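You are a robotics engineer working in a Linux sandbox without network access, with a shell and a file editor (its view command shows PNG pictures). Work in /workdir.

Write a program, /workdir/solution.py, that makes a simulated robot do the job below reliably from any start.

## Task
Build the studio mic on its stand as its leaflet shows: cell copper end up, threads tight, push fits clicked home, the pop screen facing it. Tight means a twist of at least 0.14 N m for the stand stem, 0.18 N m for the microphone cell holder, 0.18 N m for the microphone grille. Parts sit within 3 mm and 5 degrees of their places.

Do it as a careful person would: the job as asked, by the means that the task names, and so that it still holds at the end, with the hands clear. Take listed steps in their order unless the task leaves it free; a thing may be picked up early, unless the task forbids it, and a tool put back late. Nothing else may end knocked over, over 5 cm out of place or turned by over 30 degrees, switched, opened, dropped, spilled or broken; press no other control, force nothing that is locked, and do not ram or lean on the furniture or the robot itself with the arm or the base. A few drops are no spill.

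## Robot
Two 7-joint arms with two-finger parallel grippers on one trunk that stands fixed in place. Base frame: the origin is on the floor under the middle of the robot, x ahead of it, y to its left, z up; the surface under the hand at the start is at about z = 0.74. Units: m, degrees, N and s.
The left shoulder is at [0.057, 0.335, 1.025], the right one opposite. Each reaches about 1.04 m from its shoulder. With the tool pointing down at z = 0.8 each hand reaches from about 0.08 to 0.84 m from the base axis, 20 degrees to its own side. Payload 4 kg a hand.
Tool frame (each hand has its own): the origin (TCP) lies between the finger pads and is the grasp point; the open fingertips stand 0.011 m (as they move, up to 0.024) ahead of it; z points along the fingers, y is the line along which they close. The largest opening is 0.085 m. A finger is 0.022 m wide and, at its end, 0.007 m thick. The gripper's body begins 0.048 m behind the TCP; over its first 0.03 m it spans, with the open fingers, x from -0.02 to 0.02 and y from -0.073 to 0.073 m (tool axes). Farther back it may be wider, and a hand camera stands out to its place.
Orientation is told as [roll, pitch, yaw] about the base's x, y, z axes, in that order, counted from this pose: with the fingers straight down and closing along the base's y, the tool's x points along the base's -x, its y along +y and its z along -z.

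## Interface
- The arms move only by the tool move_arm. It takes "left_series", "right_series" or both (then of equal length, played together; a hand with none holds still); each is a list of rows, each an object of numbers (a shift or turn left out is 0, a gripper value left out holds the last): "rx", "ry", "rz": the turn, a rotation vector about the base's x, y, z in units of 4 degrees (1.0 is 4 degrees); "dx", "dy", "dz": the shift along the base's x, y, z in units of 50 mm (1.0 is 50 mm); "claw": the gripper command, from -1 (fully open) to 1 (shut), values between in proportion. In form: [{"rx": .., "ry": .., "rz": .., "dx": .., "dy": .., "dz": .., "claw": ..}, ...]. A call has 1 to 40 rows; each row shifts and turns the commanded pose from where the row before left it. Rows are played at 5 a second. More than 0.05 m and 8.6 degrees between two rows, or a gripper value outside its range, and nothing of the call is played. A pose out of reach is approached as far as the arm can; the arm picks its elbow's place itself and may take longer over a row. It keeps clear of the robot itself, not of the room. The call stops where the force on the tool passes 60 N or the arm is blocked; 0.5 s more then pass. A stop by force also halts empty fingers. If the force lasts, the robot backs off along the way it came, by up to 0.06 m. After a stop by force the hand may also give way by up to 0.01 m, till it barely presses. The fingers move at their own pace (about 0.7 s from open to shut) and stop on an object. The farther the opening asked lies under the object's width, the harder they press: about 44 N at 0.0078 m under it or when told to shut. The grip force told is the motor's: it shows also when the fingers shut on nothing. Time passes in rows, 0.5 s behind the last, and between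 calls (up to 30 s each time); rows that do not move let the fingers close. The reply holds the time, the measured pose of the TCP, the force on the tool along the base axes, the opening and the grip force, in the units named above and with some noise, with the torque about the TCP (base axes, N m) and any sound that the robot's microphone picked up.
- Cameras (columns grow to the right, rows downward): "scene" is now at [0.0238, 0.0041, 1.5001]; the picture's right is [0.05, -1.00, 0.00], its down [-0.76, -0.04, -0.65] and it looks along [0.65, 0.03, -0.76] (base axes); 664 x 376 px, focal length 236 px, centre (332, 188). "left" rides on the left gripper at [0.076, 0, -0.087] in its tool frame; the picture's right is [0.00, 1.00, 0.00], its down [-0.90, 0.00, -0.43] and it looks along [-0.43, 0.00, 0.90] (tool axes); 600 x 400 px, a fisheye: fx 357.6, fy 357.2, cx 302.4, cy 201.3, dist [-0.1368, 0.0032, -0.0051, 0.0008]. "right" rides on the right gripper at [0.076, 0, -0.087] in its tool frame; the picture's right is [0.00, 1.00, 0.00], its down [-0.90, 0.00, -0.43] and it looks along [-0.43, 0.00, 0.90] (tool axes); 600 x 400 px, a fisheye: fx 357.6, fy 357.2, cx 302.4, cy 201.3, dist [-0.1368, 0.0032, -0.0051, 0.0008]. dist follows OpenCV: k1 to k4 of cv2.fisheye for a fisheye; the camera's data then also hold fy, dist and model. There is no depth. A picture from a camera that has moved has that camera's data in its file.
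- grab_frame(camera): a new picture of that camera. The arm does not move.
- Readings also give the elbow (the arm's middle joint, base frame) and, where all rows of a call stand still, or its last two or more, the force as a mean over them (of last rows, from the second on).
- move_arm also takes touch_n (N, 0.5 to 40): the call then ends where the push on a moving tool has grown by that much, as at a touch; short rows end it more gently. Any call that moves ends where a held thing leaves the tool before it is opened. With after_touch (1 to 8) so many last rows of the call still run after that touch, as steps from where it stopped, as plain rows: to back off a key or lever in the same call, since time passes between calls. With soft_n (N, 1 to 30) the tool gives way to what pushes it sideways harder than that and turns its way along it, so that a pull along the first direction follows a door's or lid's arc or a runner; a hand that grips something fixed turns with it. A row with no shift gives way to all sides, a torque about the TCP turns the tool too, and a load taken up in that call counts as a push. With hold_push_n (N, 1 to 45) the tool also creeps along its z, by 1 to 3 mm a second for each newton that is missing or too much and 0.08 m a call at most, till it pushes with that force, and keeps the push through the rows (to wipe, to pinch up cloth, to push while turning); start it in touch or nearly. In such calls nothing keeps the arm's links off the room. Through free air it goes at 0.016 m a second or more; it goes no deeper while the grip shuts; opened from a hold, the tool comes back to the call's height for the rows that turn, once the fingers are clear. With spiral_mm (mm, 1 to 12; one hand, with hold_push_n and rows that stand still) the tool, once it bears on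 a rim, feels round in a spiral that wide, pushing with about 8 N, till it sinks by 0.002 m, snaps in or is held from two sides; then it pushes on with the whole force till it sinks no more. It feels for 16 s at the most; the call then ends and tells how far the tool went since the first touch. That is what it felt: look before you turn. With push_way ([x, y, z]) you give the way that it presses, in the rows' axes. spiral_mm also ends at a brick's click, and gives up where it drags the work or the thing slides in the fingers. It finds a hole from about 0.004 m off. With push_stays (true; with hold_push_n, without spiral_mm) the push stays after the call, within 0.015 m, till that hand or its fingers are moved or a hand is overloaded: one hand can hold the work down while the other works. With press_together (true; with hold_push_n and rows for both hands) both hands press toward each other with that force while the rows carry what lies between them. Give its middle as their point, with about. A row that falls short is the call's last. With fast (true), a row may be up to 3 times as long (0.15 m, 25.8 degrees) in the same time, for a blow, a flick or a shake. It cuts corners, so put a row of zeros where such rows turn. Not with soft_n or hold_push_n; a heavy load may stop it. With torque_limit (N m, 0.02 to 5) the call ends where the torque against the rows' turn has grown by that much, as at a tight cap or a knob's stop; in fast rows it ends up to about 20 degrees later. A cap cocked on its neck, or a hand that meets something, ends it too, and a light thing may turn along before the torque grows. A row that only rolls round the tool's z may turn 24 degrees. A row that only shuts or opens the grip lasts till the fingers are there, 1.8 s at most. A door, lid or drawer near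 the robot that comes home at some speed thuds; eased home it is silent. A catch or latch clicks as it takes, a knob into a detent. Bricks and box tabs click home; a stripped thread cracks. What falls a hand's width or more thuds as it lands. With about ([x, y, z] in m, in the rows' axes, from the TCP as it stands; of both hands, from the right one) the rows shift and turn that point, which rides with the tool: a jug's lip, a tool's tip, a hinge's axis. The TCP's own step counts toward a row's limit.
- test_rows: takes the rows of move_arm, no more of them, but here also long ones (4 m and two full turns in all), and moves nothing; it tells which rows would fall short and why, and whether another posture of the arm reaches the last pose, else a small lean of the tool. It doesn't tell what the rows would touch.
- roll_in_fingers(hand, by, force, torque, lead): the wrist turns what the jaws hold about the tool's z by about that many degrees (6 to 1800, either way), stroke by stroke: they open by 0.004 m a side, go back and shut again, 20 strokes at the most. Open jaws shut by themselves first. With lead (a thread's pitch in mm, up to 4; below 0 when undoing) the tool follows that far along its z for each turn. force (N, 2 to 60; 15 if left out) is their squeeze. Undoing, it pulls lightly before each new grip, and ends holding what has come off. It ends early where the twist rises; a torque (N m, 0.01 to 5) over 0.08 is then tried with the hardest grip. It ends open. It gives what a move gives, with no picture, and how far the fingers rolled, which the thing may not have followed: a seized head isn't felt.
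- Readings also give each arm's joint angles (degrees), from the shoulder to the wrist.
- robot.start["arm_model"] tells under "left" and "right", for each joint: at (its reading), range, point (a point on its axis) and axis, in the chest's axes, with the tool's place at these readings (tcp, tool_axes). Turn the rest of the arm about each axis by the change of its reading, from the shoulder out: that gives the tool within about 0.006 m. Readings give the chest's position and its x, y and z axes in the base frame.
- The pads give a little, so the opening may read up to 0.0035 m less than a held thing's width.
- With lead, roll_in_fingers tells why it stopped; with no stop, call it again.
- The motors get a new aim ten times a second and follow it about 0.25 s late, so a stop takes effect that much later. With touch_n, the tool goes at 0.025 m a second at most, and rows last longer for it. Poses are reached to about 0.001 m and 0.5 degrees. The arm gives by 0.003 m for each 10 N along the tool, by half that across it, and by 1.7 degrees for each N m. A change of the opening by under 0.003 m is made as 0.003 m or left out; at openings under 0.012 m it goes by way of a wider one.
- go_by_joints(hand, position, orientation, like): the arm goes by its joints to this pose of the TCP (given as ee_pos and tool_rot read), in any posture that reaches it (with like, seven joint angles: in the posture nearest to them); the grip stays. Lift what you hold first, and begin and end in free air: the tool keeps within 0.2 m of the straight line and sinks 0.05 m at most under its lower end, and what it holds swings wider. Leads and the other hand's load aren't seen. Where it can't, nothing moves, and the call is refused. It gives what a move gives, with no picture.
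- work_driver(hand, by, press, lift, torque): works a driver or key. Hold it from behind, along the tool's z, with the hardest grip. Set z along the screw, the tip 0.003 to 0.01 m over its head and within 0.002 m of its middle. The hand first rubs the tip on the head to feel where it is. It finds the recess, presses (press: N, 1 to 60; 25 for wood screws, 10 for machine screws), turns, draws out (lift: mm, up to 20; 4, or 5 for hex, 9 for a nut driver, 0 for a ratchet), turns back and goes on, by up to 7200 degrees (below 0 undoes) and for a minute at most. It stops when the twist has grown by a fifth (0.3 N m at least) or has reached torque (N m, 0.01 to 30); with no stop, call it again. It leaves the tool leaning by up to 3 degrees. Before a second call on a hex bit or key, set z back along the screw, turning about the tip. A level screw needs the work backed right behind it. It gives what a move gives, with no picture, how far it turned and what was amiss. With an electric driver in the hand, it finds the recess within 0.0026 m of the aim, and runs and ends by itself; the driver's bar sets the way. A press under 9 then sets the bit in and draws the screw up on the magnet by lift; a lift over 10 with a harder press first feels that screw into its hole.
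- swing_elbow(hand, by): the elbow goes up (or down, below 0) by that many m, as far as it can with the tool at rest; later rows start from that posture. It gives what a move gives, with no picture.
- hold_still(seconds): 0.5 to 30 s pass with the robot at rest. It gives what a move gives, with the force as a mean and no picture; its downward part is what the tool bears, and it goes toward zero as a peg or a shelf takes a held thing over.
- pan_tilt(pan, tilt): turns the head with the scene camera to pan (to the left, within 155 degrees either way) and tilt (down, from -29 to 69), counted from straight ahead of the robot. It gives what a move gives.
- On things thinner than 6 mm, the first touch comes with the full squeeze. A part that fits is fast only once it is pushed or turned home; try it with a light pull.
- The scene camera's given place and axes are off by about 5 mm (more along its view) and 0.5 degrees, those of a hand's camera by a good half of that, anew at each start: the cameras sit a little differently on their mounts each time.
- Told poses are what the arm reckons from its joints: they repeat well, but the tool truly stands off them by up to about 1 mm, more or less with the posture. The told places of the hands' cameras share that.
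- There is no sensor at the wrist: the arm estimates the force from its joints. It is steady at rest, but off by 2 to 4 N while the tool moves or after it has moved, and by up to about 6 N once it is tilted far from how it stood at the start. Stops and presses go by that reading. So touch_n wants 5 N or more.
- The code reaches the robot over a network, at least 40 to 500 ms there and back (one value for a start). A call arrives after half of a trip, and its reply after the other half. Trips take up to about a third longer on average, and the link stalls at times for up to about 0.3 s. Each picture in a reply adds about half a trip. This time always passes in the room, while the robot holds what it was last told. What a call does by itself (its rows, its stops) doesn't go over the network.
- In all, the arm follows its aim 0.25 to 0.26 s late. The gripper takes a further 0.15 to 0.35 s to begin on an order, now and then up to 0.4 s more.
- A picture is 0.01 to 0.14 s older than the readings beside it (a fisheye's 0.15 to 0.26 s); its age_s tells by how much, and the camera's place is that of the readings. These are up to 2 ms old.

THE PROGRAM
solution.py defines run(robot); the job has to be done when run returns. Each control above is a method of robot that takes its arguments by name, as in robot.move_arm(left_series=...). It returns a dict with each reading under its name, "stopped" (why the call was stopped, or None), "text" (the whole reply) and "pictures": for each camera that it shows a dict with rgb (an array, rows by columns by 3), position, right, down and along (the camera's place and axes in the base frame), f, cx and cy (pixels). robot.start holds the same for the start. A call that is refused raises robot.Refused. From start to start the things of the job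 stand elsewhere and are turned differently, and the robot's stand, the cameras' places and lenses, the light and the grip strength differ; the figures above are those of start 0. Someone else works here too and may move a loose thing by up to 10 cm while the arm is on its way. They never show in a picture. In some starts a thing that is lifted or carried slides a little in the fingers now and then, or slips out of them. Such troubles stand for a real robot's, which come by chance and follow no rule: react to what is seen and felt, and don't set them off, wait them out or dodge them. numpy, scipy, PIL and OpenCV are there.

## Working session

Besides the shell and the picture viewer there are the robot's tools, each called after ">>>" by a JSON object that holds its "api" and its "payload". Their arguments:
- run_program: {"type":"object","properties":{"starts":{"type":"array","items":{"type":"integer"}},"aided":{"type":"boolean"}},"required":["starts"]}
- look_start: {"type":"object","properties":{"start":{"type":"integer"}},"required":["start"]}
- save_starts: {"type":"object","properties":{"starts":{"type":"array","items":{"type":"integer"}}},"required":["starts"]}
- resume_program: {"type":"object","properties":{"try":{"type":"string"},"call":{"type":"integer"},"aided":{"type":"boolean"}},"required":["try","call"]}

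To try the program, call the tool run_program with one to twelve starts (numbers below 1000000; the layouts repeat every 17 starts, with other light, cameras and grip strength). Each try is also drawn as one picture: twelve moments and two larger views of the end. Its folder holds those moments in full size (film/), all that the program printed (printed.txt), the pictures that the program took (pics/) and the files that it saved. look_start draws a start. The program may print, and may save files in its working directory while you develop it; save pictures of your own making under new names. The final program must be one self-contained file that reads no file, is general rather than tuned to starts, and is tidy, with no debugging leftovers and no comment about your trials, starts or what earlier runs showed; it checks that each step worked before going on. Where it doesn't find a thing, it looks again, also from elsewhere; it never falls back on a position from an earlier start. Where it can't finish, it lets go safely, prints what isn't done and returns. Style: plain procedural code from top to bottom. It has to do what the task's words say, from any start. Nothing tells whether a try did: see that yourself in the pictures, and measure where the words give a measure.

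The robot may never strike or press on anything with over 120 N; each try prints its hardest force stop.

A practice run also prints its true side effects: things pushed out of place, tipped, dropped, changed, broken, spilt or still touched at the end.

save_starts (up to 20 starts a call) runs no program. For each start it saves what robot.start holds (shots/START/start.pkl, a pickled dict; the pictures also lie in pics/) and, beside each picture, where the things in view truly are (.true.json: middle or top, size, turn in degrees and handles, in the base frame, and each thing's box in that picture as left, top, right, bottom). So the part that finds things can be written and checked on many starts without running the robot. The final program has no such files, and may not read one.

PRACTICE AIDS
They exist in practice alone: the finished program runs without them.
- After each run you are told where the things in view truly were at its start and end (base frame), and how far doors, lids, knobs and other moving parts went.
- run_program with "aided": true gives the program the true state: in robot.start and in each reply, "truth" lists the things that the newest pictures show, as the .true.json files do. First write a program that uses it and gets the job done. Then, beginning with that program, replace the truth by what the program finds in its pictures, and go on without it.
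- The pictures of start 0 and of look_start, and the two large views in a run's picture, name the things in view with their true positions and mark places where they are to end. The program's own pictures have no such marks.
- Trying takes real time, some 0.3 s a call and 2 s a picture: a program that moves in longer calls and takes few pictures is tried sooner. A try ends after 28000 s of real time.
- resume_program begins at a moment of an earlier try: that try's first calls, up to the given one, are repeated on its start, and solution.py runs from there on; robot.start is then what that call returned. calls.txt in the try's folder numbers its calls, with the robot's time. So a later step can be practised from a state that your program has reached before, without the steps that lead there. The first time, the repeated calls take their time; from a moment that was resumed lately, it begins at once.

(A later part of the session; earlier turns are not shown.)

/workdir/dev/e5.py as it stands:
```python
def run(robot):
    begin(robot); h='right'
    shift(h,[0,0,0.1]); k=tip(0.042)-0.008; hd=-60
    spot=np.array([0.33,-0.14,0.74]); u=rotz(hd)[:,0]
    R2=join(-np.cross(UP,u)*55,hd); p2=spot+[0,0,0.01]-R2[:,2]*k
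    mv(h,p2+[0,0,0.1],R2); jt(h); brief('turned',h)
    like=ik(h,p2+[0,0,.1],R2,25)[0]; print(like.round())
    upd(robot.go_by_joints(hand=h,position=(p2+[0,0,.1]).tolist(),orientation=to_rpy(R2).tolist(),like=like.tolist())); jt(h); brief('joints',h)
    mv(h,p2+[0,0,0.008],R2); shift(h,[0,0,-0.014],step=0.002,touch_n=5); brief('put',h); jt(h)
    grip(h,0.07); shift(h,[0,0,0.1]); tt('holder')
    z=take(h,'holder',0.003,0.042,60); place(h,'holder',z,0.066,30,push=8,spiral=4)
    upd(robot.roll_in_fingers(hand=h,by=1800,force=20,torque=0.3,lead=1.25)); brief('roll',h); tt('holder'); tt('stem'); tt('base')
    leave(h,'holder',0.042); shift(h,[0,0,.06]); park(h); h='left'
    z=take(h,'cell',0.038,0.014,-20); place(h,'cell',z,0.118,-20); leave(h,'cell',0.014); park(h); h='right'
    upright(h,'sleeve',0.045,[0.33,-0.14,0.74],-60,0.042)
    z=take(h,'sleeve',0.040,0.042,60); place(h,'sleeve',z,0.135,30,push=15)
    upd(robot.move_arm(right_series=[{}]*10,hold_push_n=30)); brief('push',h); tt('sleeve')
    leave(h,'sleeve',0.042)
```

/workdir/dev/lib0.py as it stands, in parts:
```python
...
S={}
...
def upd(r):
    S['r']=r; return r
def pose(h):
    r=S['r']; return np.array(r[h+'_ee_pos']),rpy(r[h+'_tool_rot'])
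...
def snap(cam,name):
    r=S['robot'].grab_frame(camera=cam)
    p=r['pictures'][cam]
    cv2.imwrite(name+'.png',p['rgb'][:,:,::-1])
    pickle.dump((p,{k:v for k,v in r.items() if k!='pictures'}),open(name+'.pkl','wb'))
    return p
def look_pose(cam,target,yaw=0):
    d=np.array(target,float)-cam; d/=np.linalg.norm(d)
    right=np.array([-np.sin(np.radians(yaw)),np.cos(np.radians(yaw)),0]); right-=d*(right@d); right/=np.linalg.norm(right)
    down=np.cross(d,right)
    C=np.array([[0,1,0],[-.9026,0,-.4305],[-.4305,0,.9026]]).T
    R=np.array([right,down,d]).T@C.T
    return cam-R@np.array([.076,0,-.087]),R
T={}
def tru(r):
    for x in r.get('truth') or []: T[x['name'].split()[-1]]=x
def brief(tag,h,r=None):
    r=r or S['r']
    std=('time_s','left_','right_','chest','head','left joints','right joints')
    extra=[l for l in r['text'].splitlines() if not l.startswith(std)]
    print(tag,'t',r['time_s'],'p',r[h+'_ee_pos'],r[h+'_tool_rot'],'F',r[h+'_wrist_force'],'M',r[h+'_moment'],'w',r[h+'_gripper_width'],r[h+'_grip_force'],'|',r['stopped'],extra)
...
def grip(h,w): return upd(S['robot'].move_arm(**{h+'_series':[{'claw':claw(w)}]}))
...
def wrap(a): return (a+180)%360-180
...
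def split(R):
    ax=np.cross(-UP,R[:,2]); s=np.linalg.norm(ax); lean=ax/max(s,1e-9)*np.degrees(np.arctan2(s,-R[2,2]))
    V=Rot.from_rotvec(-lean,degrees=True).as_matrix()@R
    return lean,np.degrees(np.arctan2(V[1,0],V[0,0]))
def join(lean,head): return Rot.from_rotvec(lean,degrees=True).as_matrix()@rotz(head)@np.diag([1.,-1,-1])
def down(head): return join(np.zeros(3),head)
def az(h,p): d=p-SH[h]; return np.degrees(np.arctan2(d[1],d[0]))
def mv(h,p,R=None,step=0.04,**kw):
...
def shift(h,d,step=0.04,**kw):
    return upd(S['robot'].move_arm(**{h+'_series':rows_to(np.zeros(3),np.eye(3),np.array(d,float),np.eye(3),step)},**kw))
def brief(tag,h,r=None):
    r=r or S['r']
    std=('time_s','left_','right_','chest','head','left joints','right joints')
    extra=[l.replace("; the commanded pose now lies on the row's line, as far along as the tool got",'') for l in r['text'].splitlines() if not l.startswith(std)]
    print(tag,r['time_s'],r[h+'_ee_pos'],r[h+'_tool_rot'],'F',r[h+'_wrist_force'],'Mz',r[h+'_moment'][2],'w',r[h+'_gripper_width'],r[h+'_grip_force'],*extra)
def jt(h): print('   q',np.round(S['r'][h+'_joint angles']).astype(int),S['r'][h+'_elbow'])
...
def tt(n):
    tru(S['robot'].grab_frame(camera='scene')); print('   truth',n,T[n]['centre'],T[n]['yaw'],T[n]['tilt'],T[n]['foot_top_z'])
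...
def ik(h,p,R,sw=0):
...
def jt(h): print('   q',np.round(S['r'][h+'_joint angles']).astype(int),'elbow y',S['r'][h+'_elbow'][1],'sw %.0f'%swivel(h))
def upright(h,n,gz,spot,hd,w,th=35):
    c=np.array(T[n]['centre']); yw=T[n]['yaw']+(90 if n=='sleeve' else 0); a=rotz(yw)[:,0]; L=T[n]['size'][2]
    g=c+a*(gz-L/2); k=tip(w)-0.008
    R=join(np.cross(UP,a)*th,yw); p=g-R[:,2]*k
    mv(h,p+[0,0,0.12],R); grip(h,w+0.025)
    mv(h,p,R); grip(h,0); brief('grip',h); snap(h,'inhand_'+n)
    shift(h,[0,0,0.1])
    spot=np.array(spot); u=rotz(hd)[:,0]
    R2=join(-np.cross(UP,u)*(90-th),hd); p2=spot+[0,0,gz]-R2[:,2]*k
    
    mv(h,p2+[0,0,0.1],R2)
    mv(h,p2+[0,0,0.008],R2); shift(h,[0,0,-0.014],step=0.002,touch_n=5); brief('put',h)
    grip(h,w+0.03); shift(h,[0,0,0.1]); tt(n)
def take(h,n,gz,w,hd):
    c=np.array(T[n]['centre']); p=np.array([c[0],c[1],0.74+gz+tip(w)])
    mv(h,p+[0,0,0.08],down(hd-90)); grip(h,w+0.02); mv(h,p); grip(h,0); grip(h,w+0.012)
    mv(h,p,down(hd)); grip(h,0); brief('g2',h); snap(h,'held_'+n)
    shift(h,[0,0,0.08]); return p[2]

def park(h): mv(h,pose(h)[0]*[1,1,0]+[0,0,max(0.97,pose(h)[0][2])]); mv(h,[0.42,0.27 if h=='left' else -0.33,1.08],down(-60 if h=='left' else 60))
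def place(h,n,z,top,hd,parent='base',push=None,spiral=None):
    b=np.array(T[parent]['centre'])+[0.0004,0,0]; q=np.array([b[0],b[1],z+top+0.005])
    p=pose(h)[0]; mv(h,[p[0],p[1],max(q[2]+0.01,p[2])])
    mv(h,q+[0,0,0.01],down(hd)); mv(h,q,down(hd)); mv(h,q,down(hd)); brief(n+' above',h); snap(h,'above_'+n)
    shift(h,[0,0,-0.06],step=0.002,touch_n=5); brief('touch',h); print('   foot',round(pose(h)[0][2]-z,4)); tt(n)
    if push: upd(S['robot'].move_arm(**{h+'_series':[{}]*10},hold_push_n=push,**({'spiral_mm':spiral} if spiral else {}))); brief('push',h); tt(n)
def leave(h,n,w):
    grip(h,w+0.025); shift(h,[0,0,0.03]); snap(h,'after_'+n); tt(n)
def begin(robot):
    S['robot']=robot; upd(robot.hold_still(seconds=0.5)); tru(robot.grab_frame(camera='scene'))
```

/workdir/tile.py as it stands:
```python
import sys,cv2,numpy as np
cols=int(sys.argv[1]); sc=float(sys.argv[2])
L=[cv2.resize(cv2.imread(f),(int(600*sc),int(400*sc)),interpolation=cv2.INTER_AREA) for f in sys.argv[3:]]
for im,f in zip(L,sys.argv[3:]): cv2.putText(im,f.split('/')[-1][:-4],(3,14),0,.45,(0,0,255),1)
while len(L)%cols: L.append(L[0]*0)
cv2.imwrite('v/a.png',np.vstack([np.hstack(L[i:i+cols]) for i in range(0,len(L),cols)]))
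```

```bash
cd /workdir; d=$(ls -d runs/* | tail -1); head -c -2900 $d/printed.txt; echo; sed -n 3,6p $d/log.txt
```

```text
3 276.0 move_arm right=3 p[0.5206,0.0171,0.872] r[0.8,-34.1,-60.8] q[59,54,14,63,22,76,62] ey-0.04 F[-1.6,0.0,0.3] Mz0.11 w0.0422 | 
4 285.2 move_arm right=25 p[0.3428,-0.1154,0.8581] r[22.7,49.3,148.6] q[98,120,139,106,-60,112,-25] ey0.03 F[-1.2,-0.4,-0.2] Mz0.22 w0.0422 | right hand out of reach, approached as far as the arm can: row 23 (row 23: the arm would meet the robot's body; short by 0.005 m and 4.0 degrees)
REFUSED go_by_joints it found no way there; nothing moved
```

```bash
cd /workdir; python3 - <<'E'
s=open('dev/e5.py').read()
s=s.replace("""    mv(h,p2+[0,0,0.1],R2); jt(h); brief('turned',h)
""","""    p0,Ra=pose(h); l0,h0=split(Ra); l1,h1=split(R2)
    for f in np.linspace(.125,1,8):
        mv(h,p0+(p2+[0,0,.1]-p0)*f,join(l0+(l1-l0)*f,h0+(h1-h0)*f)); jt(h); print('      sw0',ik(h,*pose(h))[0].round(),S['r']['time_s'])
""")
open('dev/e5.py','w').write(s)
E
cat dev/lib0.py dev/e5.py dev/log.py > solution.py
```

```text
(no output)
```

>>> {"api": "resume_program", "payload": {"try": "009_start9", "call": 86, "aided": true}}

```text
start 9: the program crashed; ended at 290 s after 12 calls; force stops 0; side effects: mc tail is still touched; picture: runs/011_start9/film.png
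truly, at the start (base frame, m): microphone stand base middle [0.633, -0.026, 0.755], turned -1.0 degrees; brass spacer middle [0.46, 0.22, 0.744], turned 22.0 degrees; orange rubber damper middle [0.498, -0.276, 0.744], turned -159.0 degrees; copper-topped cell middle [0.491, 0.274, 0.765], turned 49.0 degrees; red trim ring middle [0.399, 0.209, 0.744], turned 169.0 degrees; yellow foam liner middle [0.46, -0.105, 0.754], turned -75.0 degrees; stand stem middle [0.487, 0.151, 0.753], turned 92.0 degrees; microphone cell holder middle [0.513, 0.028, 0.761], turned 121.0 degrees; blue microphone sleeve middle [0.411, 0.004, 0.761], turned -97.0 degrees; microphone preamplifier middle [0.592, 0.194, 0.759], turned -7.0 degrees; microphone capsule middle [0.661, -0.262, 0.751], turned -111.0 degrees; microphone grille middle [0.681, -0.132, 0.763], turned -80.0 degrees; pop screen middle [0.707, 0.227, 0.855], turned -94.0 degrees
truly, at the end (base frame, m): microphone stand base middle [0.632, -0.026, 0.755], turned -1.0 degrees; brass spacer middle [0.632, -0.026, 0.784], turned 23.0 degrees; orange rubber damper middle [0.633, -0.026, 0.792], turned -169.0 degrees; copper-topped cell middle [0.491, 0.274, 0.765], turned 49.0 degrees; red trim ring middle [0.399, 0.209, 0.744], turned 169.0 degrees; yellow foam liner middle [0.46, -0.105, 0.754], turned -75.0 degrees; stand stem middle [0.632, -0.026, 0.782], turned -111.0 degrees; microphone cell holder middle [0.331, -0.14, 0.872], turned 122.0 degrees; blue microphone sleeve middle [0.411, 0.004, 0.761], turned -97.0 degrees; microphone preamplifier middle [0.592, 0.194, 0.759], turned -7.0 degrees; microphone capsule middle [0.661, -0.262, 0.751], turned -111.0 degrees; microphone grille middle [0.681, -0.132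, 0.763], turned -80.0 degrees; pop screen middle [0.707, 0.227, 0.855], turned -94.0 degrees; orange tray middle [0.677, -0.35, 0.754], turned -90.0 degrees; brass thumb nut middle [0.595, -0.463, 0.895], turned -90.0 degrees; peg board middle [0.705, 0.202, 0.754], turned -94.0 degrees
   q [65 53 20 71 20 73 38] elbow y -0.029 sw 14
      sw0 [55. 52. -0. 70. 34. 78. 29.] 277.6
   q [71 52 26 78 17 70 16] elbow y -0.0189 sw 19
      sw0 [57. 50. -0. 77. 36. 76.  2.] 279.2
   q [78 52 35 84 13 67 -6] elbow y -0.0069 sw 25
      sw0 [ 59.  48.  -0.  83.  37.  75. -25.] 280.8
   q [ 85  53  42  90  10  64 -27] elbow y 0.0061 sw 31
      sw0 [ 61.  47.  -0.  89.  39.  75. -53.] 282.5
   q [ 92  55  49  96   6  62 -47] elbow y 0.016 sw 37
      sw0 [ 64.  46.  -0.  94.  39.  74. -79.] 284.1
   q [ 94  54  46 100  10  62 -76] elbow y 0.0119 sw 35
      sw0 [  66.   46.    0.   99.   40.   75. -106.] 286.1
   q [  94   51   39  105   17   62 -108] elbow y -0.001 sw 28
      sw0 [  69.   45.   -0.  104.   40.   74. -133.] 288.1
   q [  93   50   32  108   22   64 -140] elbow y -0.0079 sw 22
      sw0 [  72.   46.   -0.  108.   39.   74. -160.] 289.8
[  94.   51.   33.  108.   21.   63. -139.]
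Traceback (most recent call last):
  File "solution.py", line 174, in run
    def run(robot): _run(Logged(robot))
                    ~~~~^^^^^^^^^^^^^^^
  File "solution.py", line 140, in run
    upd(robot.go_by_joints(hand=h,position=(p2+[0,0,.1]).tolist(),orientation=to_rpy(R2).tolist(),like=like.tolist())); jt(h); brief('joints',h)
        ~~~~~~~~~~~~~~~~~~^^^^^^^^^^^^^^^^^^^^^^^^^^^^^^^^^^^^^^^^^^^^^^^^^^^^^^^^^^^^^^^^^^^^^^^^^^^^^^^^^^^^^^^^^^^
  File "solution.py", line 157, in f
    try: r=getattr(s._r,name)(**kw)
           ~~~~~~~~~~~~~~~~~~^^^^^^
Refused: it found no way there; nothing moved
```

```bash
cd /workdir; d=$(ls -d runs/* | tail -1); head -c -2900 $d/printed.txt
```

```text
(no output)
```

```bash
cd /workdir; python3 - <<'E'
s=open('dev/e5.py').read()
s='\n'.join(l for l in s.splitlines() if 'go_by_joints' not in l).replace("; jt(h); print('      sw0',ik(h,*pose(h))[0].round(),S['r']['time_s'])","")
s+='''
    shift(h,[0,0,.03]); park(h); h='left'
    z=take(h,'preamplifier',0.012,0.033,-20); place(h,'preamplifier',z,0.142,-30,push=15)
    upd(robot.move_arm(left_series=[{}]*10,hold_push_n=30)); brief('push',h); tt('preamplifier')
    leave(h,'preamplifier',0.033)
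'''
open('dev/e5.py','w').write(s)
E
cat dev/lib0.py dev/e5.py dev/log.py > solution.py
```

```text
(no output)
```

>>> {"api": "resume_program", "payload": {"try": "009_start9", "call": 86, "aided": true}}

```text
start 9: the program ran to its end; ended at 552 s after 130 calls; force stops 0; side effects: none; picture: runs/012_start9/film.png
truly, at the start (base frame, m): microphone stand base middle [0.633, -0.026, 0.755], turned -1.0 degrees; brass spacer middle [0.46, 0.22, 0.744], turned 22.0 degrees; orange rubber damper middle [0.498, -0.276, 0.744], turned -159.0 degrees; copper-topped cell middle [0.491, 0.274, 0.765], turned 49.0 degrees; red trim ring middle [0.399, 0.209, 0.744], turned 169.0 degrees; yellow foam liner middle [0.46, -0.105, 0.754], turned -75.0 degrees; stand stem middle [0.487, 0.151, 0.753], turned 92.0 degrees; microphone cell holder middle [0.513, 0.028, 0.761], turned 121.0 degrees; blue microphone sleeve middle [0.411, 0.004, 0.761], turned -97.0 degrees; microphone preamplifier middle [0.592, 0.194, 0.759], turned -7.0 degrees; microphone capsule middle [0.661, -0.262, 0.751], turned -111.0 degrees; microphone grille middle [0.681, -0.132, 0.763], turned -80.0 degrees; pop screen middle [0.707, 0.227, 0.855], turned -94.0 degrees
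truly, at the end (base frame, m): microphone stand base middle [0.632, -0.026, 0.755], turned -1.0 degrees; brass spacer middle [0.632, -0.026, 0.784], turned 23.0 degrees; orange rubber damper middle [0.632, -0.026, 0.792], turned -169.0 degrees; red trim ring middle [0.399, 0.209, 0.744], turned 169.0 degrees; yellow foam liner middle [0.46, -0.105, 0.754], turned -75.0 degrees; stand stem middle [0.632, -0.026, 0.782], turned -111.0 degrees; microphone cell holder middle [0.632, -0.026, 0.828], turned -82.0 degrees; blue microphone sleeve middle [0.632, -0.026, 0.849], turned 86.0 degrees; microphone preamplifier middle [0.632, -0.026, 0.895], turned -17.0 degrees; microphone capsule middle [0.661, -0.262, 0.751], turned -111.0 degrees; microphone grille middle [0.681, -0.132, 0.763], turned -80.0 degrees; pop screen middle [0.707, 0.227, 0.855], turned -94.0 degrees; microphone leaflet middle [0.856, 0.008, 0.873], turned -89.0 degrees; brass thumb nut middle [0.595, -0.463, 0.895], turned -90.0 degrees; peg board middle [0.705, 0.202, 0.754], turned -94.0 degrees; valve guard middle [0.595, -0.56, 0.881], turned -90.0 degrees
 [0.4908, 0.2741, 0.8016] [-0.2, 0.0, 159.7] F [-0.1, 0.8, 0.4] Mz -0.03 w 0.0141 36.9
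cell above 430.1 [0.6324, -0.0256, 0.9245] [0.3, 0.1, 160.2] F [-0.5, 0.9, -0.1] Mz -0.11 w 0.0141 37.1
touch 436.0 [0.6319, -0.0258, 0.8847] [-0.2, -0.1, 160.2] F [0.2, 1.6, 0.0] Mz -0.01 w 0.0141 37.2 stopped in row 23 (left hand): the force on the tool changed by as much as was asked
   foot 0.0832
   truth cell [0.632, -0.026, 0.848] 50.0 1 [0.823, 0.873]
   truth cell [0.632, -0.026, 0.848] 50.0 0 [0.823, 0.873]
grip 453.0 [0.4315, 0.0011, 0.7729] [-0.2, -34.8, 173.3] F [0.6, -1.1, 0.1] Mz -0.07 w 0.0422 37.3
put 463.0 [0.3237, -0.1298, 0.794] [-0.3, 54.8, 119.8] F [-0.4, -1.3, 0.1] Mz 0.19 w 0.0422 36.4 stopped in row 6 (right hand): the force on the tool changed by as much as was asked
   truth sleeve [0.331, -0.141, 0.773] 116.0 180 [0.74, 0.806]
g2 481.4 [0.3313, -0.1398, 0.8016] [0.0, 0.0, -120.1] F [-0.5, -1.9, 1.4] Mz 0.03 w 0.041 36.4
sleeve above 489.2 [0.6322, -0.0261, 0.9419] [-0.1, 0.2, -150.0] F [1.1, -0.5, 1.8] Mz 0.02 w 0.041 37.0
touch 496.8 [0.6329, -0.0261, 0.8835] [-0.1, -0.3, -150.0] F [0.7, 1.2, 2.1] Mz 0.02 w 0.041 36.4
   foot 0.0812
   truth sleeve [0.632, -0.027, 0.855] 86.0 180 [0.822, 0.888]
push 500.0 [0.633, -0.0249, 0.8775] [0.0, -0.1, -150.0] F [-2.4, -1.0, 14.7] Mz 0.02 w 0.041 36.8 heard: snap
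   truth sleeve [0.632, -0.026, 0.849] 86.0 180 [0.816, 0.882]
push 503.4 [0.6332, -0.0247, 0.8774] [0.0, 0.4, -150.0] F [-7.9, -4.7, 29.3] Mz 0.06 w 0.041 36.3
   truth sleeve [0.632, -0.026, 0.849] 86.0 180 [0.816, 0.882]
   truth sleeve [0.632, -0.026, 0.849] 86.0 180 [0.816, 0.882]
g2 528.5 [0.592, 0.194, 0.7751] [0.2, -0.1, 159.9] F [-0.6, -0.2, -1.0] Mz -0.01 w 0.0327 36.6
preamplifier above 537.6 [0.6324, -0.0266, 0.9218] [-0.1, -0.4, 150.1] F [-0.3, 2.0, -0.1] Mz -0.09 w 0.0327 36.6
touch 540.2 [0.6326, -0.0264, 0.9152] [-0.1, -0.5, 150.1] F [-0.4, 0.5, 0.0] Mz -0.08 w 0.0327 36.5 stopped in row 6 (left hand): the force on the tool changed by as much as was asked
   foot 0.1401
   truth preamplifier [0.633, -0.026, 0.899] -16.0 0 [0.88, 0.919]
push 543.6 [0.6325, -0.0265, 0.9115] [0.0, -0.1, 150.1] F [-3.9, 2.9, 14.0] Mz -0.02 w 0.0327 36.7
   truth preamplifier [0.633, -0.026, 0.895] -17.0 0 [0.876, 0.914]
push 547.0 [0.6325, -0.0265, 0.9114] [0.0, 0.2, 150.0] F [-8.1, 5.6, 29.3] Mz 0.02 w 0.0327 36.8
   truth preamplifier [0.633, -0.026, 0.895] -17.0 0 [0.876, 0.914]
   truth preamplifier [0.632, -0.026, 0.895] -17.0 0 [0.876, 0.914]
```

```bash
cd /workdir; d=$(ls -d runs/* | tail -1); head -c -1950 $d/printed.txt
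```

```text
[  94.   51.   33.  108.   21.   63. -139.]
put 293.4 [0.325, -0.1295, 0.7615] [-0.2, 55.0, 119.6] F [0.3, -1.7, 1.6] Mz 0.15 w 0.0422 36.9 stopped in row 5 (right hand): the force on the tool changed by as much as was asked
   q [  91   62   29  107   19   54 -144] elbow y 0.0439 sw 25
   truth holder [0.328, -0.134, 0.77] 122.0 0 [0.74, 0.8]
g2 311.4 [0.3279, -0.1338, 0.7646] [-0.1, 0.2, -120.1] F [-1.2, -1.3, 3.1] Mz 0.0 w 0.0414 36.5
holder above 318.7 [0.6324, -0.0257, 0.8366] [0.3, 0.1, -150.3] F [-0.3, -2.1, 0.3] Mz 0.13 w 0.0414 35.8
touch 321.6 [0.6319, -0.0253, 0.8251] [0.2, 0.0, -150.4] F [-0.2, -0.9, 2.8] Mz 0.05 w 0.0414 36.1 stopped in row 8 (right hand): the force on the tool changed by as much as was asked
   foot 0.0598
   truth holder [0.632, -0.026, 0.831] 92.0 0 [0.801, 0.861]
push 328.6 [0.6314, -0.0257, 0.8251] [0.2, 1.1, -150.8] F [-1.0, -0.5, 1.3] Mz 0.06 w 0.0414 36.4 the right tool went since the first touch: [-0.0006, -0.0005, 0.0] stopped in row 10 (right hand): it sank and bears again, or is held from two sides; the commanded pose is now the measured one
   truth holder [0.632, -0.026, 0.831] 91.0 0 [0.801, 0.861]
roll 395.5 [0.6315, -0.0262, 0.8228] [-0.6, -1.1, 38.5] F [0.4, -1.8, 2.1] Mz 0.01 w 0.0627 0.1 fingers rolled: 890.0 strokes: 6
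   truth holder [0.632, -0.026, 0.828] -82.0 0 [0.798, 0.858]
   truth stem [0.632, -0.026, 0.782] -111.0 0 [0.758, 0.806]
   truth base [0.632, -0.026, 0.755] -1.0 0 [0.74, 0.771]
   truth holder [0.632, -0.026, 0.828] -82.0 0 [0.798, 0.858]
g2 422.3 [0.4908, 0.2741, 0.8016] [-0.2, 0.0, 159.7] F [-0.1, 0.8, 0.4] Mz -0.03 w 0.0141 36.9
cell above 430.1 [0.6324, -0.0256, 0.9245] [0.3, 0.1, 160.2] F [-0.5, 0.9, -0.1] Mz -0.11 w 0.0141 37.1
touch 436.0 [0.6319, -0.0258, 0.8847] [-0.2, -0.1, 160.2] F [0.2, 1.6, 0.0] Mz -0.01 w 0.0141 37.2 stopped in row 23 (left hand): the force on the tool changed by as much as was asked
   foot 0.0832
   truth cell [0.632, -0.026, 0.848] 50.0 1 [0.823, 0.873]
   truth cell [0.632, -0.026, 0.848] 50.0 0 [0.823, 0.873]
grip 453.0 [0.4315, 0.0011, 0.7729] [-0.2,
```

```bash
cd /workdir; tail -4 runs/012_start9/calls.txt; cat > dev/e6.py <<'E'
def pull(h,n):
    brief('before pull',h)
    shift(h,[0,0,0.004],step=0.0005,touch_n=6); brief('pull',h); tt(n)
def run(robot):
    begin(robot); h='left'
    shift(h,[0,0,-0.03]); grip(h,0); pull(h,'preamplifier')
    upd(robot.move_arm(left_series=[{}]*15,hold_push_n=45)); brief('push',h); tt('preamplifier')
    pull(h,'preamplifier')
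    grip(h,0.06); shift(h,[0,0,.05]); park(h); h='right'
    t=np.array([0.632,-0.026,0.88])
    p,R=look_pose(t+[0.0,-0.13,0.06],t,90); mv(h,p,R); robot.hold_still(seconds=.5); snap(h,'side'); 
    mv(h,[.6,-.2,.95],down(30))
    z=take(h,'capsule',0.004,0.025,40); place(h,'capsule',z,0.176,30,push=15)
    upd(robot.move_arm(right_series=[{}]*10,hold_push_n=30)); brief('push',h); tt('capsule'); pull(h,'capsule')
    leave(h,'capsule',0.025); park(h); h='left'
    z=take(h,'ring',0.002,0.043,-20); place(h,'ring',z,0.192,-30); leave(h,'ring',0.043); park(h); h='right'
    z=take(h,'liner',0.008,0.032,40); place(h,'liner',z,0.192,30); leave(h,'liner',0.032); shift(h,[0,0,.02]); mv(h,[.68,-.14,.98])
    z=take(h,'grille',0.022,0.042,30); place(h,'grille',z,0.197,30,push=8)
    for i in range(3):
        upd(robot.roll_in_fingers(hand=h,by=600,force=20,torque=0.3,lead=1.25)); brief('roll',h)
        tru(robot.grab_frame(camera='scene')); print([(n,T[n]['yaw'],T[n]['foot_top_z'][0]) for n in ('grille','preamplifier','sleeve','holder','stem','base')])
    leave(h,'grille',0.042)
E
cat dev/lib0.py dev/e6.py dev/log.py > solution.py
```

```text
213 549.7 s move_arm
214 550.8 s move_arm
215 551.1 s grab_frame
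216 551.6 s grab_frame
```

>>> {"api": "resume_program", "payload": {"try": "012_start9", "call": 214, "aided": true}}

```text
start 9: the program ran to its end; ended at 770 s after 118 calls; force stops 0; side effects: none; picture: runs/013_start9/film.png
truly, at the start (base frame, m): microphone stand base middle [0.633, -0.026, 0.755], turned -1.0 degrees; brass spacer middle [0.46, 0.22, 0.744], turned 22.0 degrees; orange rubber damper middle [0.498, -0.276, 0.744], turned -159.0 degrees; copper-topped cell middle [0.491, 0.274, 0.765], turned 49.0 degrees; red trim ring middle [0.399, 0.209, 0.744], turned 169.0 degrees; yellow foam liner middle [0.46, -0.105, 0.754], turned -75.0 degrees; stand stem middle [0.487, 0.151, 0.753], turned 92.0 degrees; microphone cell holder middle [0.513, 0.028, 0.761], turned 121.0 degrees; blue microphone sleeve middle [0.411, 0.004, 0.761], turned -97.0 degrees; microphone preamplifier middle [0.592, 0.194, 0.759], turned -7.0 degrees; microphone capsule middle [0.661, -0.262, 0.751], turned -111.0 degrees; microphone grille middle [0.681, -0.132, 0.763], turned -80.0 degrees; pop screen middle [0.707, 0.227, 0.855], turned -94.0 degrees
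truly, at the end (base frame, m): microphone stand base middle [0.632, -0.026, 0.755], turned -1.0 degrees; red trim ring middle [0.632, -0.026, 0.909], turned 152.0 degrees; yellow foam liner middle [0.633, -0.025, 0.921], turned -111.0 degrees; microphone cell holder middle [0.632, -0.026, 0.828], turned -84.0 degrees; blue microphone sleeve middle [0.632, -0.026, 0.849], turned 85.0 degrees; microphone preamplifier middle [0.632, -0.026, 0.895], turned -17.0 degrees; microphone capsule middle [0.632, -0.026, 0.919], turned -139.0 degrees; microphone grille middle [0.745, -0.071, 0.761], turned -179.0 degrees; pop screen middle [0.707, 0.227, 0.855], turned -94.0 degrees; microphone leaflet middle [0.856, 0.008, 0.873], turned -89.0 degrees; peg board middle [0.705, 0.202, 0.754], turned -94.0 degrees; orange tray middle [0.677, -0.35, 0.754], turned -90.0 degrees; brass thumb nut middle [0.595, -0.463, 0.895], turned -90.0 degrees

touch 653.3 [0.632, -0.0259, 0.9292] [0.2, -0.2, 149.9] F [-0.4, 1.3, 0.9] Mz 0.03 w 0.0426 36.4 stopped in row 19 (left hand): the force on the tool changed by as much as was asked
   foot 0.165
   truth ring [0.633, -0.026, 0.909] 159.0 0 [0.905, 0.913]
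   truth ring [0.633, -0.026, 0.909] 159.0 0 [0.905, 0.913]
g2 677.8 [0.4612, -0.1058, 0.7716] [0.1, 0.0, -139.9] F [0.2, 1.4, 0.7] Mz 0.03 w 0.0179 37.0
liner above 686.8 [0.6324, -0.0265, 0.9688] [0.0, -0.2, -150.2] F [-1.2, 0.8, -1.5] Mz 0.11 w 0.0179 36.8
touch 689.2 [0.6326, -0.0261, 0.961] [0.0, -0.2, -150.2] F [0.0, -0.6, 1.6] Mz 0.02 w 0.0179 36.1 stopped in row 6 (right hand): the force on the tool changed by as much as was asked
   foot 0.1898
   truth liner [0.633, -0.027, 0.944] -86.0 0 [0.93, 0.959]
   truth liner [0.637, -0.038, 0.936] -96.0 45 [0.911, 0.961]
g2 710.4 [0.6814, -0.1315, 0.7848] [-0.1, -0.1, -150.0] F [0.2, -0.4, -0.1] Mz 0.03 w 0.0422 36.8
grille above 716.7 [0.6323, -0.0256, 0.9863] [0.2, 0.3, -150.0] F [0.3, 1.6, 2.0] Mz 0.03 w 0.0 28.5
touch 721.3 [0.6324, -0.0251, 0.956] [0.2, 0.3, -150.0] F [-1.7, -0.4, 3.5] Mz 0.05 w 0.0 29.2 stopped in row 17 (right hand): the force on the tool changed by as much as was asked
   foot 0.1717
   truth grille [0.745, -0.071, 0.761] -179.0 90 [0.731, 0.791]
push 724.6 [0.632, -0.0251, 0.9555] [0.2, 0.4, -150.0] F [-1.8, 0.5, 7.5] Mz 0.08 w 0.0 27.2
   truth grille [0.745, -0.071, 0.761] -179.0 90 [0.731, 0.791]
roll 759.8 [0.6314, -0.0246, 0.9583] [-0.1, 0.1, -130.8] F [-1.6, -1.7, -0.2] Mz 0.09 w 0.0 29.3 fingers rolled: 160.0 strokes: 3 stopped: the grip shut on nothing
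[('grille', -179.0, 0.731), ('preamplifier', -17.0, 0.876), ('sleeve', 85.0, 0.816), ('holder', -84.0, 0.798), ('stem', -110.0, 0.758), ('base', -1.0, 0.74)]
roll 762.6 [0.6314, -0.0246, 0.9583] [-0.1, 0.1, -130.8] F [-1.7, -1.8, -0.2] Mz 0.1 w 0.0 30.1 fingers rolled: 0.0 strokes: 0 stopped: the jaws are shut, and hold nothing
[('grille', -179.0, 0.731), ('preamplifier', -17.0, 0.876), ('sleeve', 85.0, 0.816), ('holder', -84.0, 0.798), ('stem', -110.0, 0.758), ('base', -1.0, 0.74)]
roll 765.4 [0.6314, -0.0246, 0.9583] [-0.1, 0.1, -130.8] F [-1.6, -1.9, -0.3] Mz 0.09 w 0.0 29.8 fingers rolled: 0.0 strokes: 0 stopped: the jaws are shut, and hold nothing
[('grille', -179.0, 0.731), ('preamplifier', -17.0, 0.876), ('sleeve', 85.0, 0.816), ('holder', -84.0, 0.798), ('stem', -110.0, 0.758), ('base', -1.0, 0.74)]
   truth grille [0.745, -0.071, 0.761] -179.0 90 [0.731, 0.791]
```

```bash
cd /workdir; d=$(ls -d runs/* | tail -1); head -c -1950 $d/printed.txt
```

```text
before pull 553.0 [0.6319, -0.0263, 0.8873] [0.3, -0.3, 149.7] F [-1.8, 0.4, -0.8] Mz -0.01 w 0.0414 36.6
pull 555.8 [0.632, -0.0262, 0.8873] [0.4, -0.3, 149.7] F [-1.1, -0.7, -0.9] Mz -0.02 w 0.0414 36.6 stopped in row 8 (left hand): the force on the tool changed by as much as was asked
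   truth preamplifier [0.633, -0.026, 0.895] -18.0 0 [0.876, 0.914]
push 560.0 [0.6359, -0.0287, 0.8658] [0.0, 1.0, 149.9] F [-8.4, 5.9, 44.6] Mz -0.03 w 0.041 34.8
   truth preamplifier [0.633, -0.026, 0.895] -12.0 0 [0.876, 0.914]
before pull 560.0 [0.6359, -0.0287, 0.8658] [0.0, 1.0, 149.9] F [-8.4, 5.9, 44.6] Mz -0.03 w 0.041 34.8
pull 561.7 [0.6358, -0.0286, 0.8659] [0.1, 1.1, 149.9] F [-0.9, 0.9, -0.7] Mz 0.0 w 0.041 34.5 stopped in row 2 (left hand): the force on the tool changed by as much as was asked
   truth preamplifier [0.633, -0.026, 0.895] -12.0 0 [0.876, 0.914]
g2 596.1 [0.6609, -0.2618, 0.7674] [0.2, 0.1, -140.1] F [1.0, -0.1, 0.6] Mz 0.06 w 0.0247 36.6
capsule above 604.1 [0.6331, -0.0267, 0.9483] [0.1, -0.2, -150.3] F [0.2, -0.2, 0.7] Mz 0.1 w 0.0247 36.4
touch 607.4 [0.6325, -0.026, 0.9348] [0.1, -0.2, -150.4] F [-1.6, -1.8, 1.8] Mz 0.05 w 0.0247 37.3 stopped in row 10 (right hand): the force on the tool changed by as much as was asked
   foot 0.1673
   truth capsule [0.633, -0.027, 0.919] -122.0 0 [0.908, 0.93]
push 610.7 [0.6327, -0.0255, 0.9346] [0.2, 0.2, -150.4] F [-5.3, -3.7, 14.8] Mz 0.06 w 0.0247 36.2
   truth capsule [0.633, -0.026, 0.918] -122.0 0 [0.907, 0.93]
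push 614.1 [0.6336, -0.0249, 0.9292] [0.1, 0.8, -150.4] F [-6.2, -3.7, 29.7] Mz 0.07 w 0.0247 36.9
   truth capsule [0.633, -0.026, 0.918] -123.0 0 [0.907, 0.929]
before pull 614.1 [0.6336, -0.0249, 0.9292] [0.1, 0.8, -150.4] F [-6.2, -3.7, 29.7] Mz 0.07 w 0.0247 36.9
pull 615.8 [0.6334, -0.0256, 0.9294] [0.1, 0.8, -150.4] F [0.2, 0.0, 1.3] Mz 0.18 w 0.0247 37.3 stopped in row 2 (right hand): the force on the tool changed by as much as was asked
   truth capsule [0.633, -0.027, 0.919] -123.0 0 [0.908, 0.93]
   truth capsule [0.632, -0.027, 0.919] -120.0 0 [0.908, 0.93]
g2 639.6 [0.3991, 0.2089, 0.764] [0.1, -0.1, 159.7] F [-0.2, 1.1, -0.2] Mz 0.01 w 0.0426 36.6
ring above 648.1 [0.6332, -0.0255, 0.9615] [0.1, -0.2, 149.9] F [0.6, -0.1, 0.1] Mz -0.06 w 0.0426 36.3
touch 653.3 [0.632, -0.0259, 0.9292] [0.2, -0.2, 149.9] F [-0.4, 1.3, 0.9] Mz 0.03 w 0.0426 36.4 stopped in row 19 (left hand): the force on the tool changed by as much as was asked
   foot 0.165
   truth ring [0.633, -0.026, 0.909] 159.0 0 [0.905, 0.913]
   truth ring [0.633, -0.026, 0.909] 159.0 0 [0.905, 0.913]
g2 677.8 [0.4612, -0.1058, 0.7716] [0.1, 0.0, -139.9] F [0.2, 1.4, 0.7] Mz 0.03 w 0.0179 37.0
liner above 686.8 [0.6324, -0.0265, 0.9688] [0.0, -0.2, -150.2] F [-1.2, 0.8, -1.5] Mz 0.11 w 0.0179 36.8
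touch 689.2 [0.6326, -0.0261, 0.9
```

```bash
cd /workdir; tail -7 runs/012_start9/log.txt | grep -v grab| cut -c1-230; d=runs/013_start9; sed -n '3,4p' $d/log.txt; grep -n "71[0-6]\.[0-9] " $d/log.txt | grep -v grab | cut -c1-300; grep -c heard $d/log.txt; python3 tile.py 3 0.8 $d/side.png $d/after_capsule.png $d/above_ring.png $d/after_ring.png $d/held_liner.png $d/after_grille.png
```

```text
125 547.0 move_arm left=10 hold_push_n=30 p[0.6325,-0.0265,0.9114] r[0.0,0.2,150.0] q[40,60,30,36,-26,88,7] ey0.10 F[-8.1,5.6,29.3] Mz0.02 w0.0327 | 
127 549.7 move_arm left=1 p[0.6322,-0.0266,0.9114] r[0.0,0.1,150.0] q[40,60,30,36,-25,88,7] ey0.10 F[0.1,1.1,-0.7] Mz0.06 w0.0585 | 
128 550.8 move_arm left=1 p[0.6321,-0.0264,0.9181] r[0.2,-0.3,150.1] q[39,60,29,34,-25,90,7] ey0.10 F[-0.5,1.3,-1.5] Mz-0.09 w0.0585 | 
3 551.1 move_arm left=1 p[0.6321,-0.0257,0.8871] r[0.3,0.0,149.8] q[40,60,28,39,-25,84,8] ey0.10 F[0.1,0.6,-1.0] Mz-0.09 w0.0585 | 
4 553.0 move_arm left=1 p[0.6319,-0.0263,0.8873] r[0.3,-0.3,149.7] q[40,61,28,38,-25,85,8] ey0.10 F[-1.8,0.4,-0.8] Mz-0.01 w0.0414 | 
97:97 710.4 move_arm right=1 p[0.6814,-0.1315,0.7848] r[-0.1,-0.1,-150.0] q[7,64,-28,53,27,68,-1] ey-0.29 F[0.2,-0.4,-0.1] Mz0.03 w0.0422 | 
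99:99 712.1 move_arm right=2 p[0.6813,-0.1323,0.8654] r[-0.1,-0.1,-150.0] q[8,59,-28,49,24,77,1] ey-0.29 F[-0.5,-0.6,0.0] Mz-0.01 w0.0357 | 
100:100 712.9 move_arm right=4 p[0.6814,-0.1323,0.8669] r[-0.1,-0.1,-150.0] q[8,59,-28,48,24,77,1] ey-0.29 F[-1.1,-0.7,-0.1] Mz0.04 w0.0 | stopped in row 1 (right hand): the held thing left the tool
101:101 714.7 move_arm right=5 p[0.6324,-0.0256,0.9969] r[0.0,-0.1,-150.0] q[21,55,-27,31,22,96,-5] ey-0.21 F[0.1,-1.6,0.2] Mz-0.03 w0.0 | 
102:102 715.7 move_arm right=1 p[0.6323,-0.0266,0.9862] r[-0.1,-0.1,-150.0] q[21,55,-27,34,22,94,-6] ey-0.21 F[-0.8,-0.1,-0.1] Mz-0.01 w0.0 | 
103:103 716.7 move_arm right=1 p[0.6323,-0.0256,0.9863] r[0.2,0.3,-150.0] q[21,54,-27,35,22,94,-6] ey-0.21 F[0.3,1.6,2.0] Mz0.03 w0.0 | 
0
```

View /workdir/v/a.png

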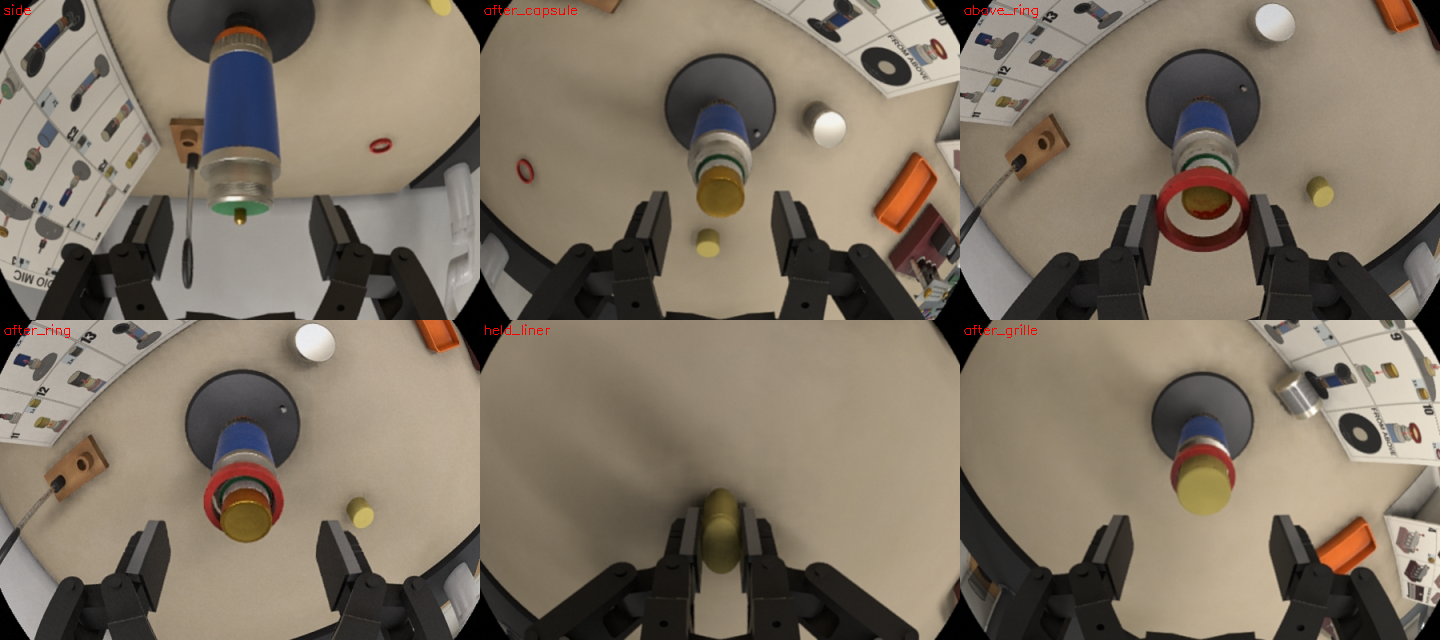

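```bash
cd /workdir; cat > dev/e6.py <<'E'
def pull(h,n):
    shift(h,[0,0,0.008],step=0.0005,touch_n=6); brief('pull',h); tt(n)
def run(robot):
    begin(robot); h='left'
    mv(h,[0.6323,-0.0263,0.9125]); grip(h,0); brief('g',h); pull(h,'preamplifier')
    shift(h,[0,0,-0.03],step=0.001,touch_n=22); brief('push',h); tt('preamplifier')
    pull(h,'preamplifier')
    shift(h,[0,0,-0.03],step=0.001,touch_n=10); brief('push',h); tt('preamplifier')
    upd(robot.move_arm(left_series=[{'rz':-1}]*20,torque_limit=0.3)); brief('twist',h)
    tru(robot.grab_frame(camera='scene')); print([(n,T[n]['yaw'],T[n]['foot_top_z'][0]) for n in ('preamplifier','sleeve','holder','stem','base')])
    grip(h,0.06); shift(h,[0,0,.04]); grip(h,0.012)
    shift(h,[0,0,-0.05],step=0.0015,touch_n=40); brief('press',h); tt('preamplifier')
    shift(h,[0,0,.01]); grip(h,0.06); mv(h,[0.6323,-0.0263,0.9125]); grip(h,0); brief('g',h); pull(h,'preamplifier')
E
cat dev/lib0.py dev/e6.py dev/log.py > solution.py
```

```text
(no output)
```

>>> {"api": "resume_program", "payload": {"try": "012_start9", "call": 214, "aided": true}}

```text
start 9: the program ran to its end; ended at 602 s after 25 calls; force stops 0; side effects: mc sleeve is still touched; mc preamp is still touched; picture: runs/014_start9/film.png
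truly, at the start (base frame, m): microphone stand base middle [0.633, -0.026, 0.755], turned -1.0 degrees; brass spacer middle [0.46, 0.22, 0.744], turned 22.0 degrees; orange rubber damper middle [0.498, -0.276, 0.744], turned -159.0 degrees; copper-topped cell middle [0.491, 0.274, 0.765], turned 49.0 degrees; red trim ring middle [0.399, 0.209, 0.744], turned 169.0 degrees; yellow foam liner middle [0.46, -0.105, 0.754], turned -75.0 degrees; stand stem middle [0.487, 0.151, 0.753], turned 92.0 degrees; microphone cell holder middle [0.513, 0.028, 0.761], turned 121.0 degrees; blue microphone sleeve middle [0.411, 0.004, 0.761], turned -97.0 degrees; microphone preamplifier middle [0.592, 0.194, 0.759], turned -7.0 degrees; microphone capsule middle [0.661, -0.262, 0.751], turned -111.0 degrees; microphone grille middle [0.681, -0.132, 0.763], turned -80.0 degrees; pop screen middle [0.707, 0.227, 0.855], turned -94.0 degrees
truly, at the end (base frame, m): microphone stand base middle [0.632, -0.026, 0.755], turned -1.0 degrees; brass spacer middle [0.632, -0.026, 0.784], turned 23.0 degrees; orange rubber damper middle [0.632, -0.026, 0.792], turned -169.0 degrees; red trim ring middle [0.399, 0.209, 0.744], turned 169.0 degrees; yellow foam liner middle [0.46, -0.105, 0.754], turned -75.0 degrees; stand stem middle [0.632, -0.026, 0.782], turned -110.0 degrees; microphone cell holder middle [0.632, -0.026, 0.828], turned -101.0 degrees; blue microphone sleeve middle [0.632, -0.026, 0.849], turned 68.0 degrees; microphone preamplifier middle [0.632, -0.026, 0.895], turned -98.0 degrees; microphone capsule middle [0.661, -0.262, 0.751], turned -111.0 degrees; microphone grille middle [0.681, -0.132, 0.763], turned -80.0 degrees; pop screen middle [0.707, 0.227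, 0.855], turned -94.0 degrees; microphone leaflet middle [0.856, 0.008, 0.873], turned -89.0 degrees; peg board middle [0.705, 0.202, 0.754], turned -94.0 degrees; brass thumb nut middle [0.595, -0.463, 0.895], turned -90.0 degrees; valve guard middle [0.595, -0.56, 0.881], turned -90.0 degrees
g 552.5 [0.6326, -0.0267, 0.9128] [0.3, 0.0, 149.8] F [-1.2, -0.3, 0.2] Mz -0.09 w 0.0327 36.3
pull 556.5 [0.6324, -0.0263, 0.921] [0.3, 0.0, 149.8] F [1.0, 0.8, -1.2] Mz -0.04 w 0.0327 36.0
   truth preamplifier [0.632, -0.026, 0.903] -18.0 0 [0.884, 0.922]
push 563.3 [0.6327, -0.0265, 0.9129] [0.2, 0.5, 149.7] F [0.3, 0.6, 0.7] Mz -0.06 w 0.0327 36.8 stopped in row 27 (left hand): the force on the tool changed by as much as was asked
   truth preamplifier [0.633, -0.026, 0.895] -18.0 0 [0.876, 0.914]
pull 567.8 [0.6328, -0.0263, 0.9204] [0.4, 0.0, 149.8] F [0.4, 0.6, -1.4] Mz -0.08 w 0.0327 36.7
   truth preamplifier [0.632, -0.026, 0.903] -18.0 1 [0.883, 0.922]
push 572.6 [0.6326, -0.0265, 0.9129] [0.3, 0.4, 149.7] F [-0.8, 0.7, -0.8] Mz 0.0 w 0.0327 37.0 stopped in row 17 (left hand): the force on the tool changed by as much as was asked
   truth preamplifier [0.633, -0.026, 0.895] -18.0 0 [0.876, 0.914]
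twist 577.9 [0.6318, -0.0266, 0.9131] [0.1, 0.0, 70.2] F [-0.1, 1.3, -0.6] Mz 0.01 w 0.0327 37.1
[('preamplifier', -97.0, 0.876), ('sleeve', 68.0, 0.816), ('holder', -101.0, 0.798), ('stem', -110.0, 0.758), ('base', -1.0, 0.74)]
press 590.2 [0.6328, -0.0269, 0.9302] [-0.5, -0.1, 69.7] F [-6.2, 4.4, 33.5] Mz 0.03 w 0.0125 4.2
   truth preamplifier [0.633, -0.026, 0.895] -98.0 0 [0.876, 0.914]
g 598.4 [0.6315, -0.0266, 0.8953] [0.3, -0.4, 69.7] F [-0.8, 0.1, 1.1] Mz -0.05 w 0.0422 36.3
pull 601.2 [0.6316, -0.0266, 0.8954] [0.4, -0.4, 69.7] F [-1.1, 0.2, -0.7] Mz -0.06 w 0.0422 36.0 stopped in row 10 (left hand): the force on the tool changed by as much as was asked
   truth preamplifier [0.632, -0.026, 0.895] -98.0 0 [0.876, 0.914]
```

```bash
cd /workdir; grep roll runs/012_start9/calls.txt; python3 - <<'E'
s=open('dev/lib0.py').read()
s=s.replace("(90 if n=='sleeve' else 0)","(S.get('flip',90) if n=='sleeve' else 0)")
s=s.replace("    mv(h,p2+[0,0,0.1],R2)\n","""    p0,Ra=pose(h); l0,h0=split(Ra); l1,h1=split(R2); h0=az(h,p0)+wrap(h0-az(h,p0))
    for f in np.linspace(.125,1,8): mv(h,p0+(p2+[0,0,.1]-p0)*f,join(l0+(l1-l0)*f,h0+(h1-h0)*f))
    jt(h)
""")
open('dev/lib0.py','w').write(s)
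E
cat > dev/e7.py <<'E'
def pull(h,n):
    shift(h,[0,0,0.009],step=0.0007,touch_n=6); brief('pull',h); tt(n)
def yaws():
    tru(S['robot'].grab_frame(camera='scene')); print([(n[:4],T[n]['yaw'],T[n]['foot_top_z'][0]) for n in ('grille','preamplifier','sleeve','holder','stem','base')])
def push(h,n,f):
    shift(h,[0,0,-0.04],step=0.001,touch_n=f); brief('push%d'%f,h); tt(n)
def run(robot):
    begin(robot); h='right'; S['flip']=-90
    upd(robot.roll_in_fingers(hand=h,by=1800,force=20,torque=0.3,lead=1.25)); brief('roll',h); yaws()
    leave(h,'holder',0.042); shift(h,[0,0,.06]); park(h); h='left'
    z=take(h,'cell',0.038,0.014,-20); place(h,'cell',z,0.118,-20); leave(h,'cell',0.014); park(h); h='right'
    upright(h,'sleeve',0.045,[0.33,-0.14,0.74],-60,0.042)
    z=take(h,'sleeve',0.040,0.042,60); place(h,'sleeve',z,0.135,30); push(h,'sleeve',20); pull(h,'sleeve')
    leave(h,'sleeve',0.042)
    shift(h,[0,0,.03]); park(h); h='left'
    z=take(h,'preamplifier',0.014,0.033,-20); place(h,'preamplifier',z,0.142,-30); push(h,'preamplifier',20); pull(h,'preamplifier')
E
cat dev/lib0.py dev/e7.py dev/log.py > solution.py
```

```text
30 111.4 s roll_in_fingers
32 178.7 s roll_in_fingers
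34 191.4 s roll_in_fingers
121 395.5 s roll_in_fingers
```

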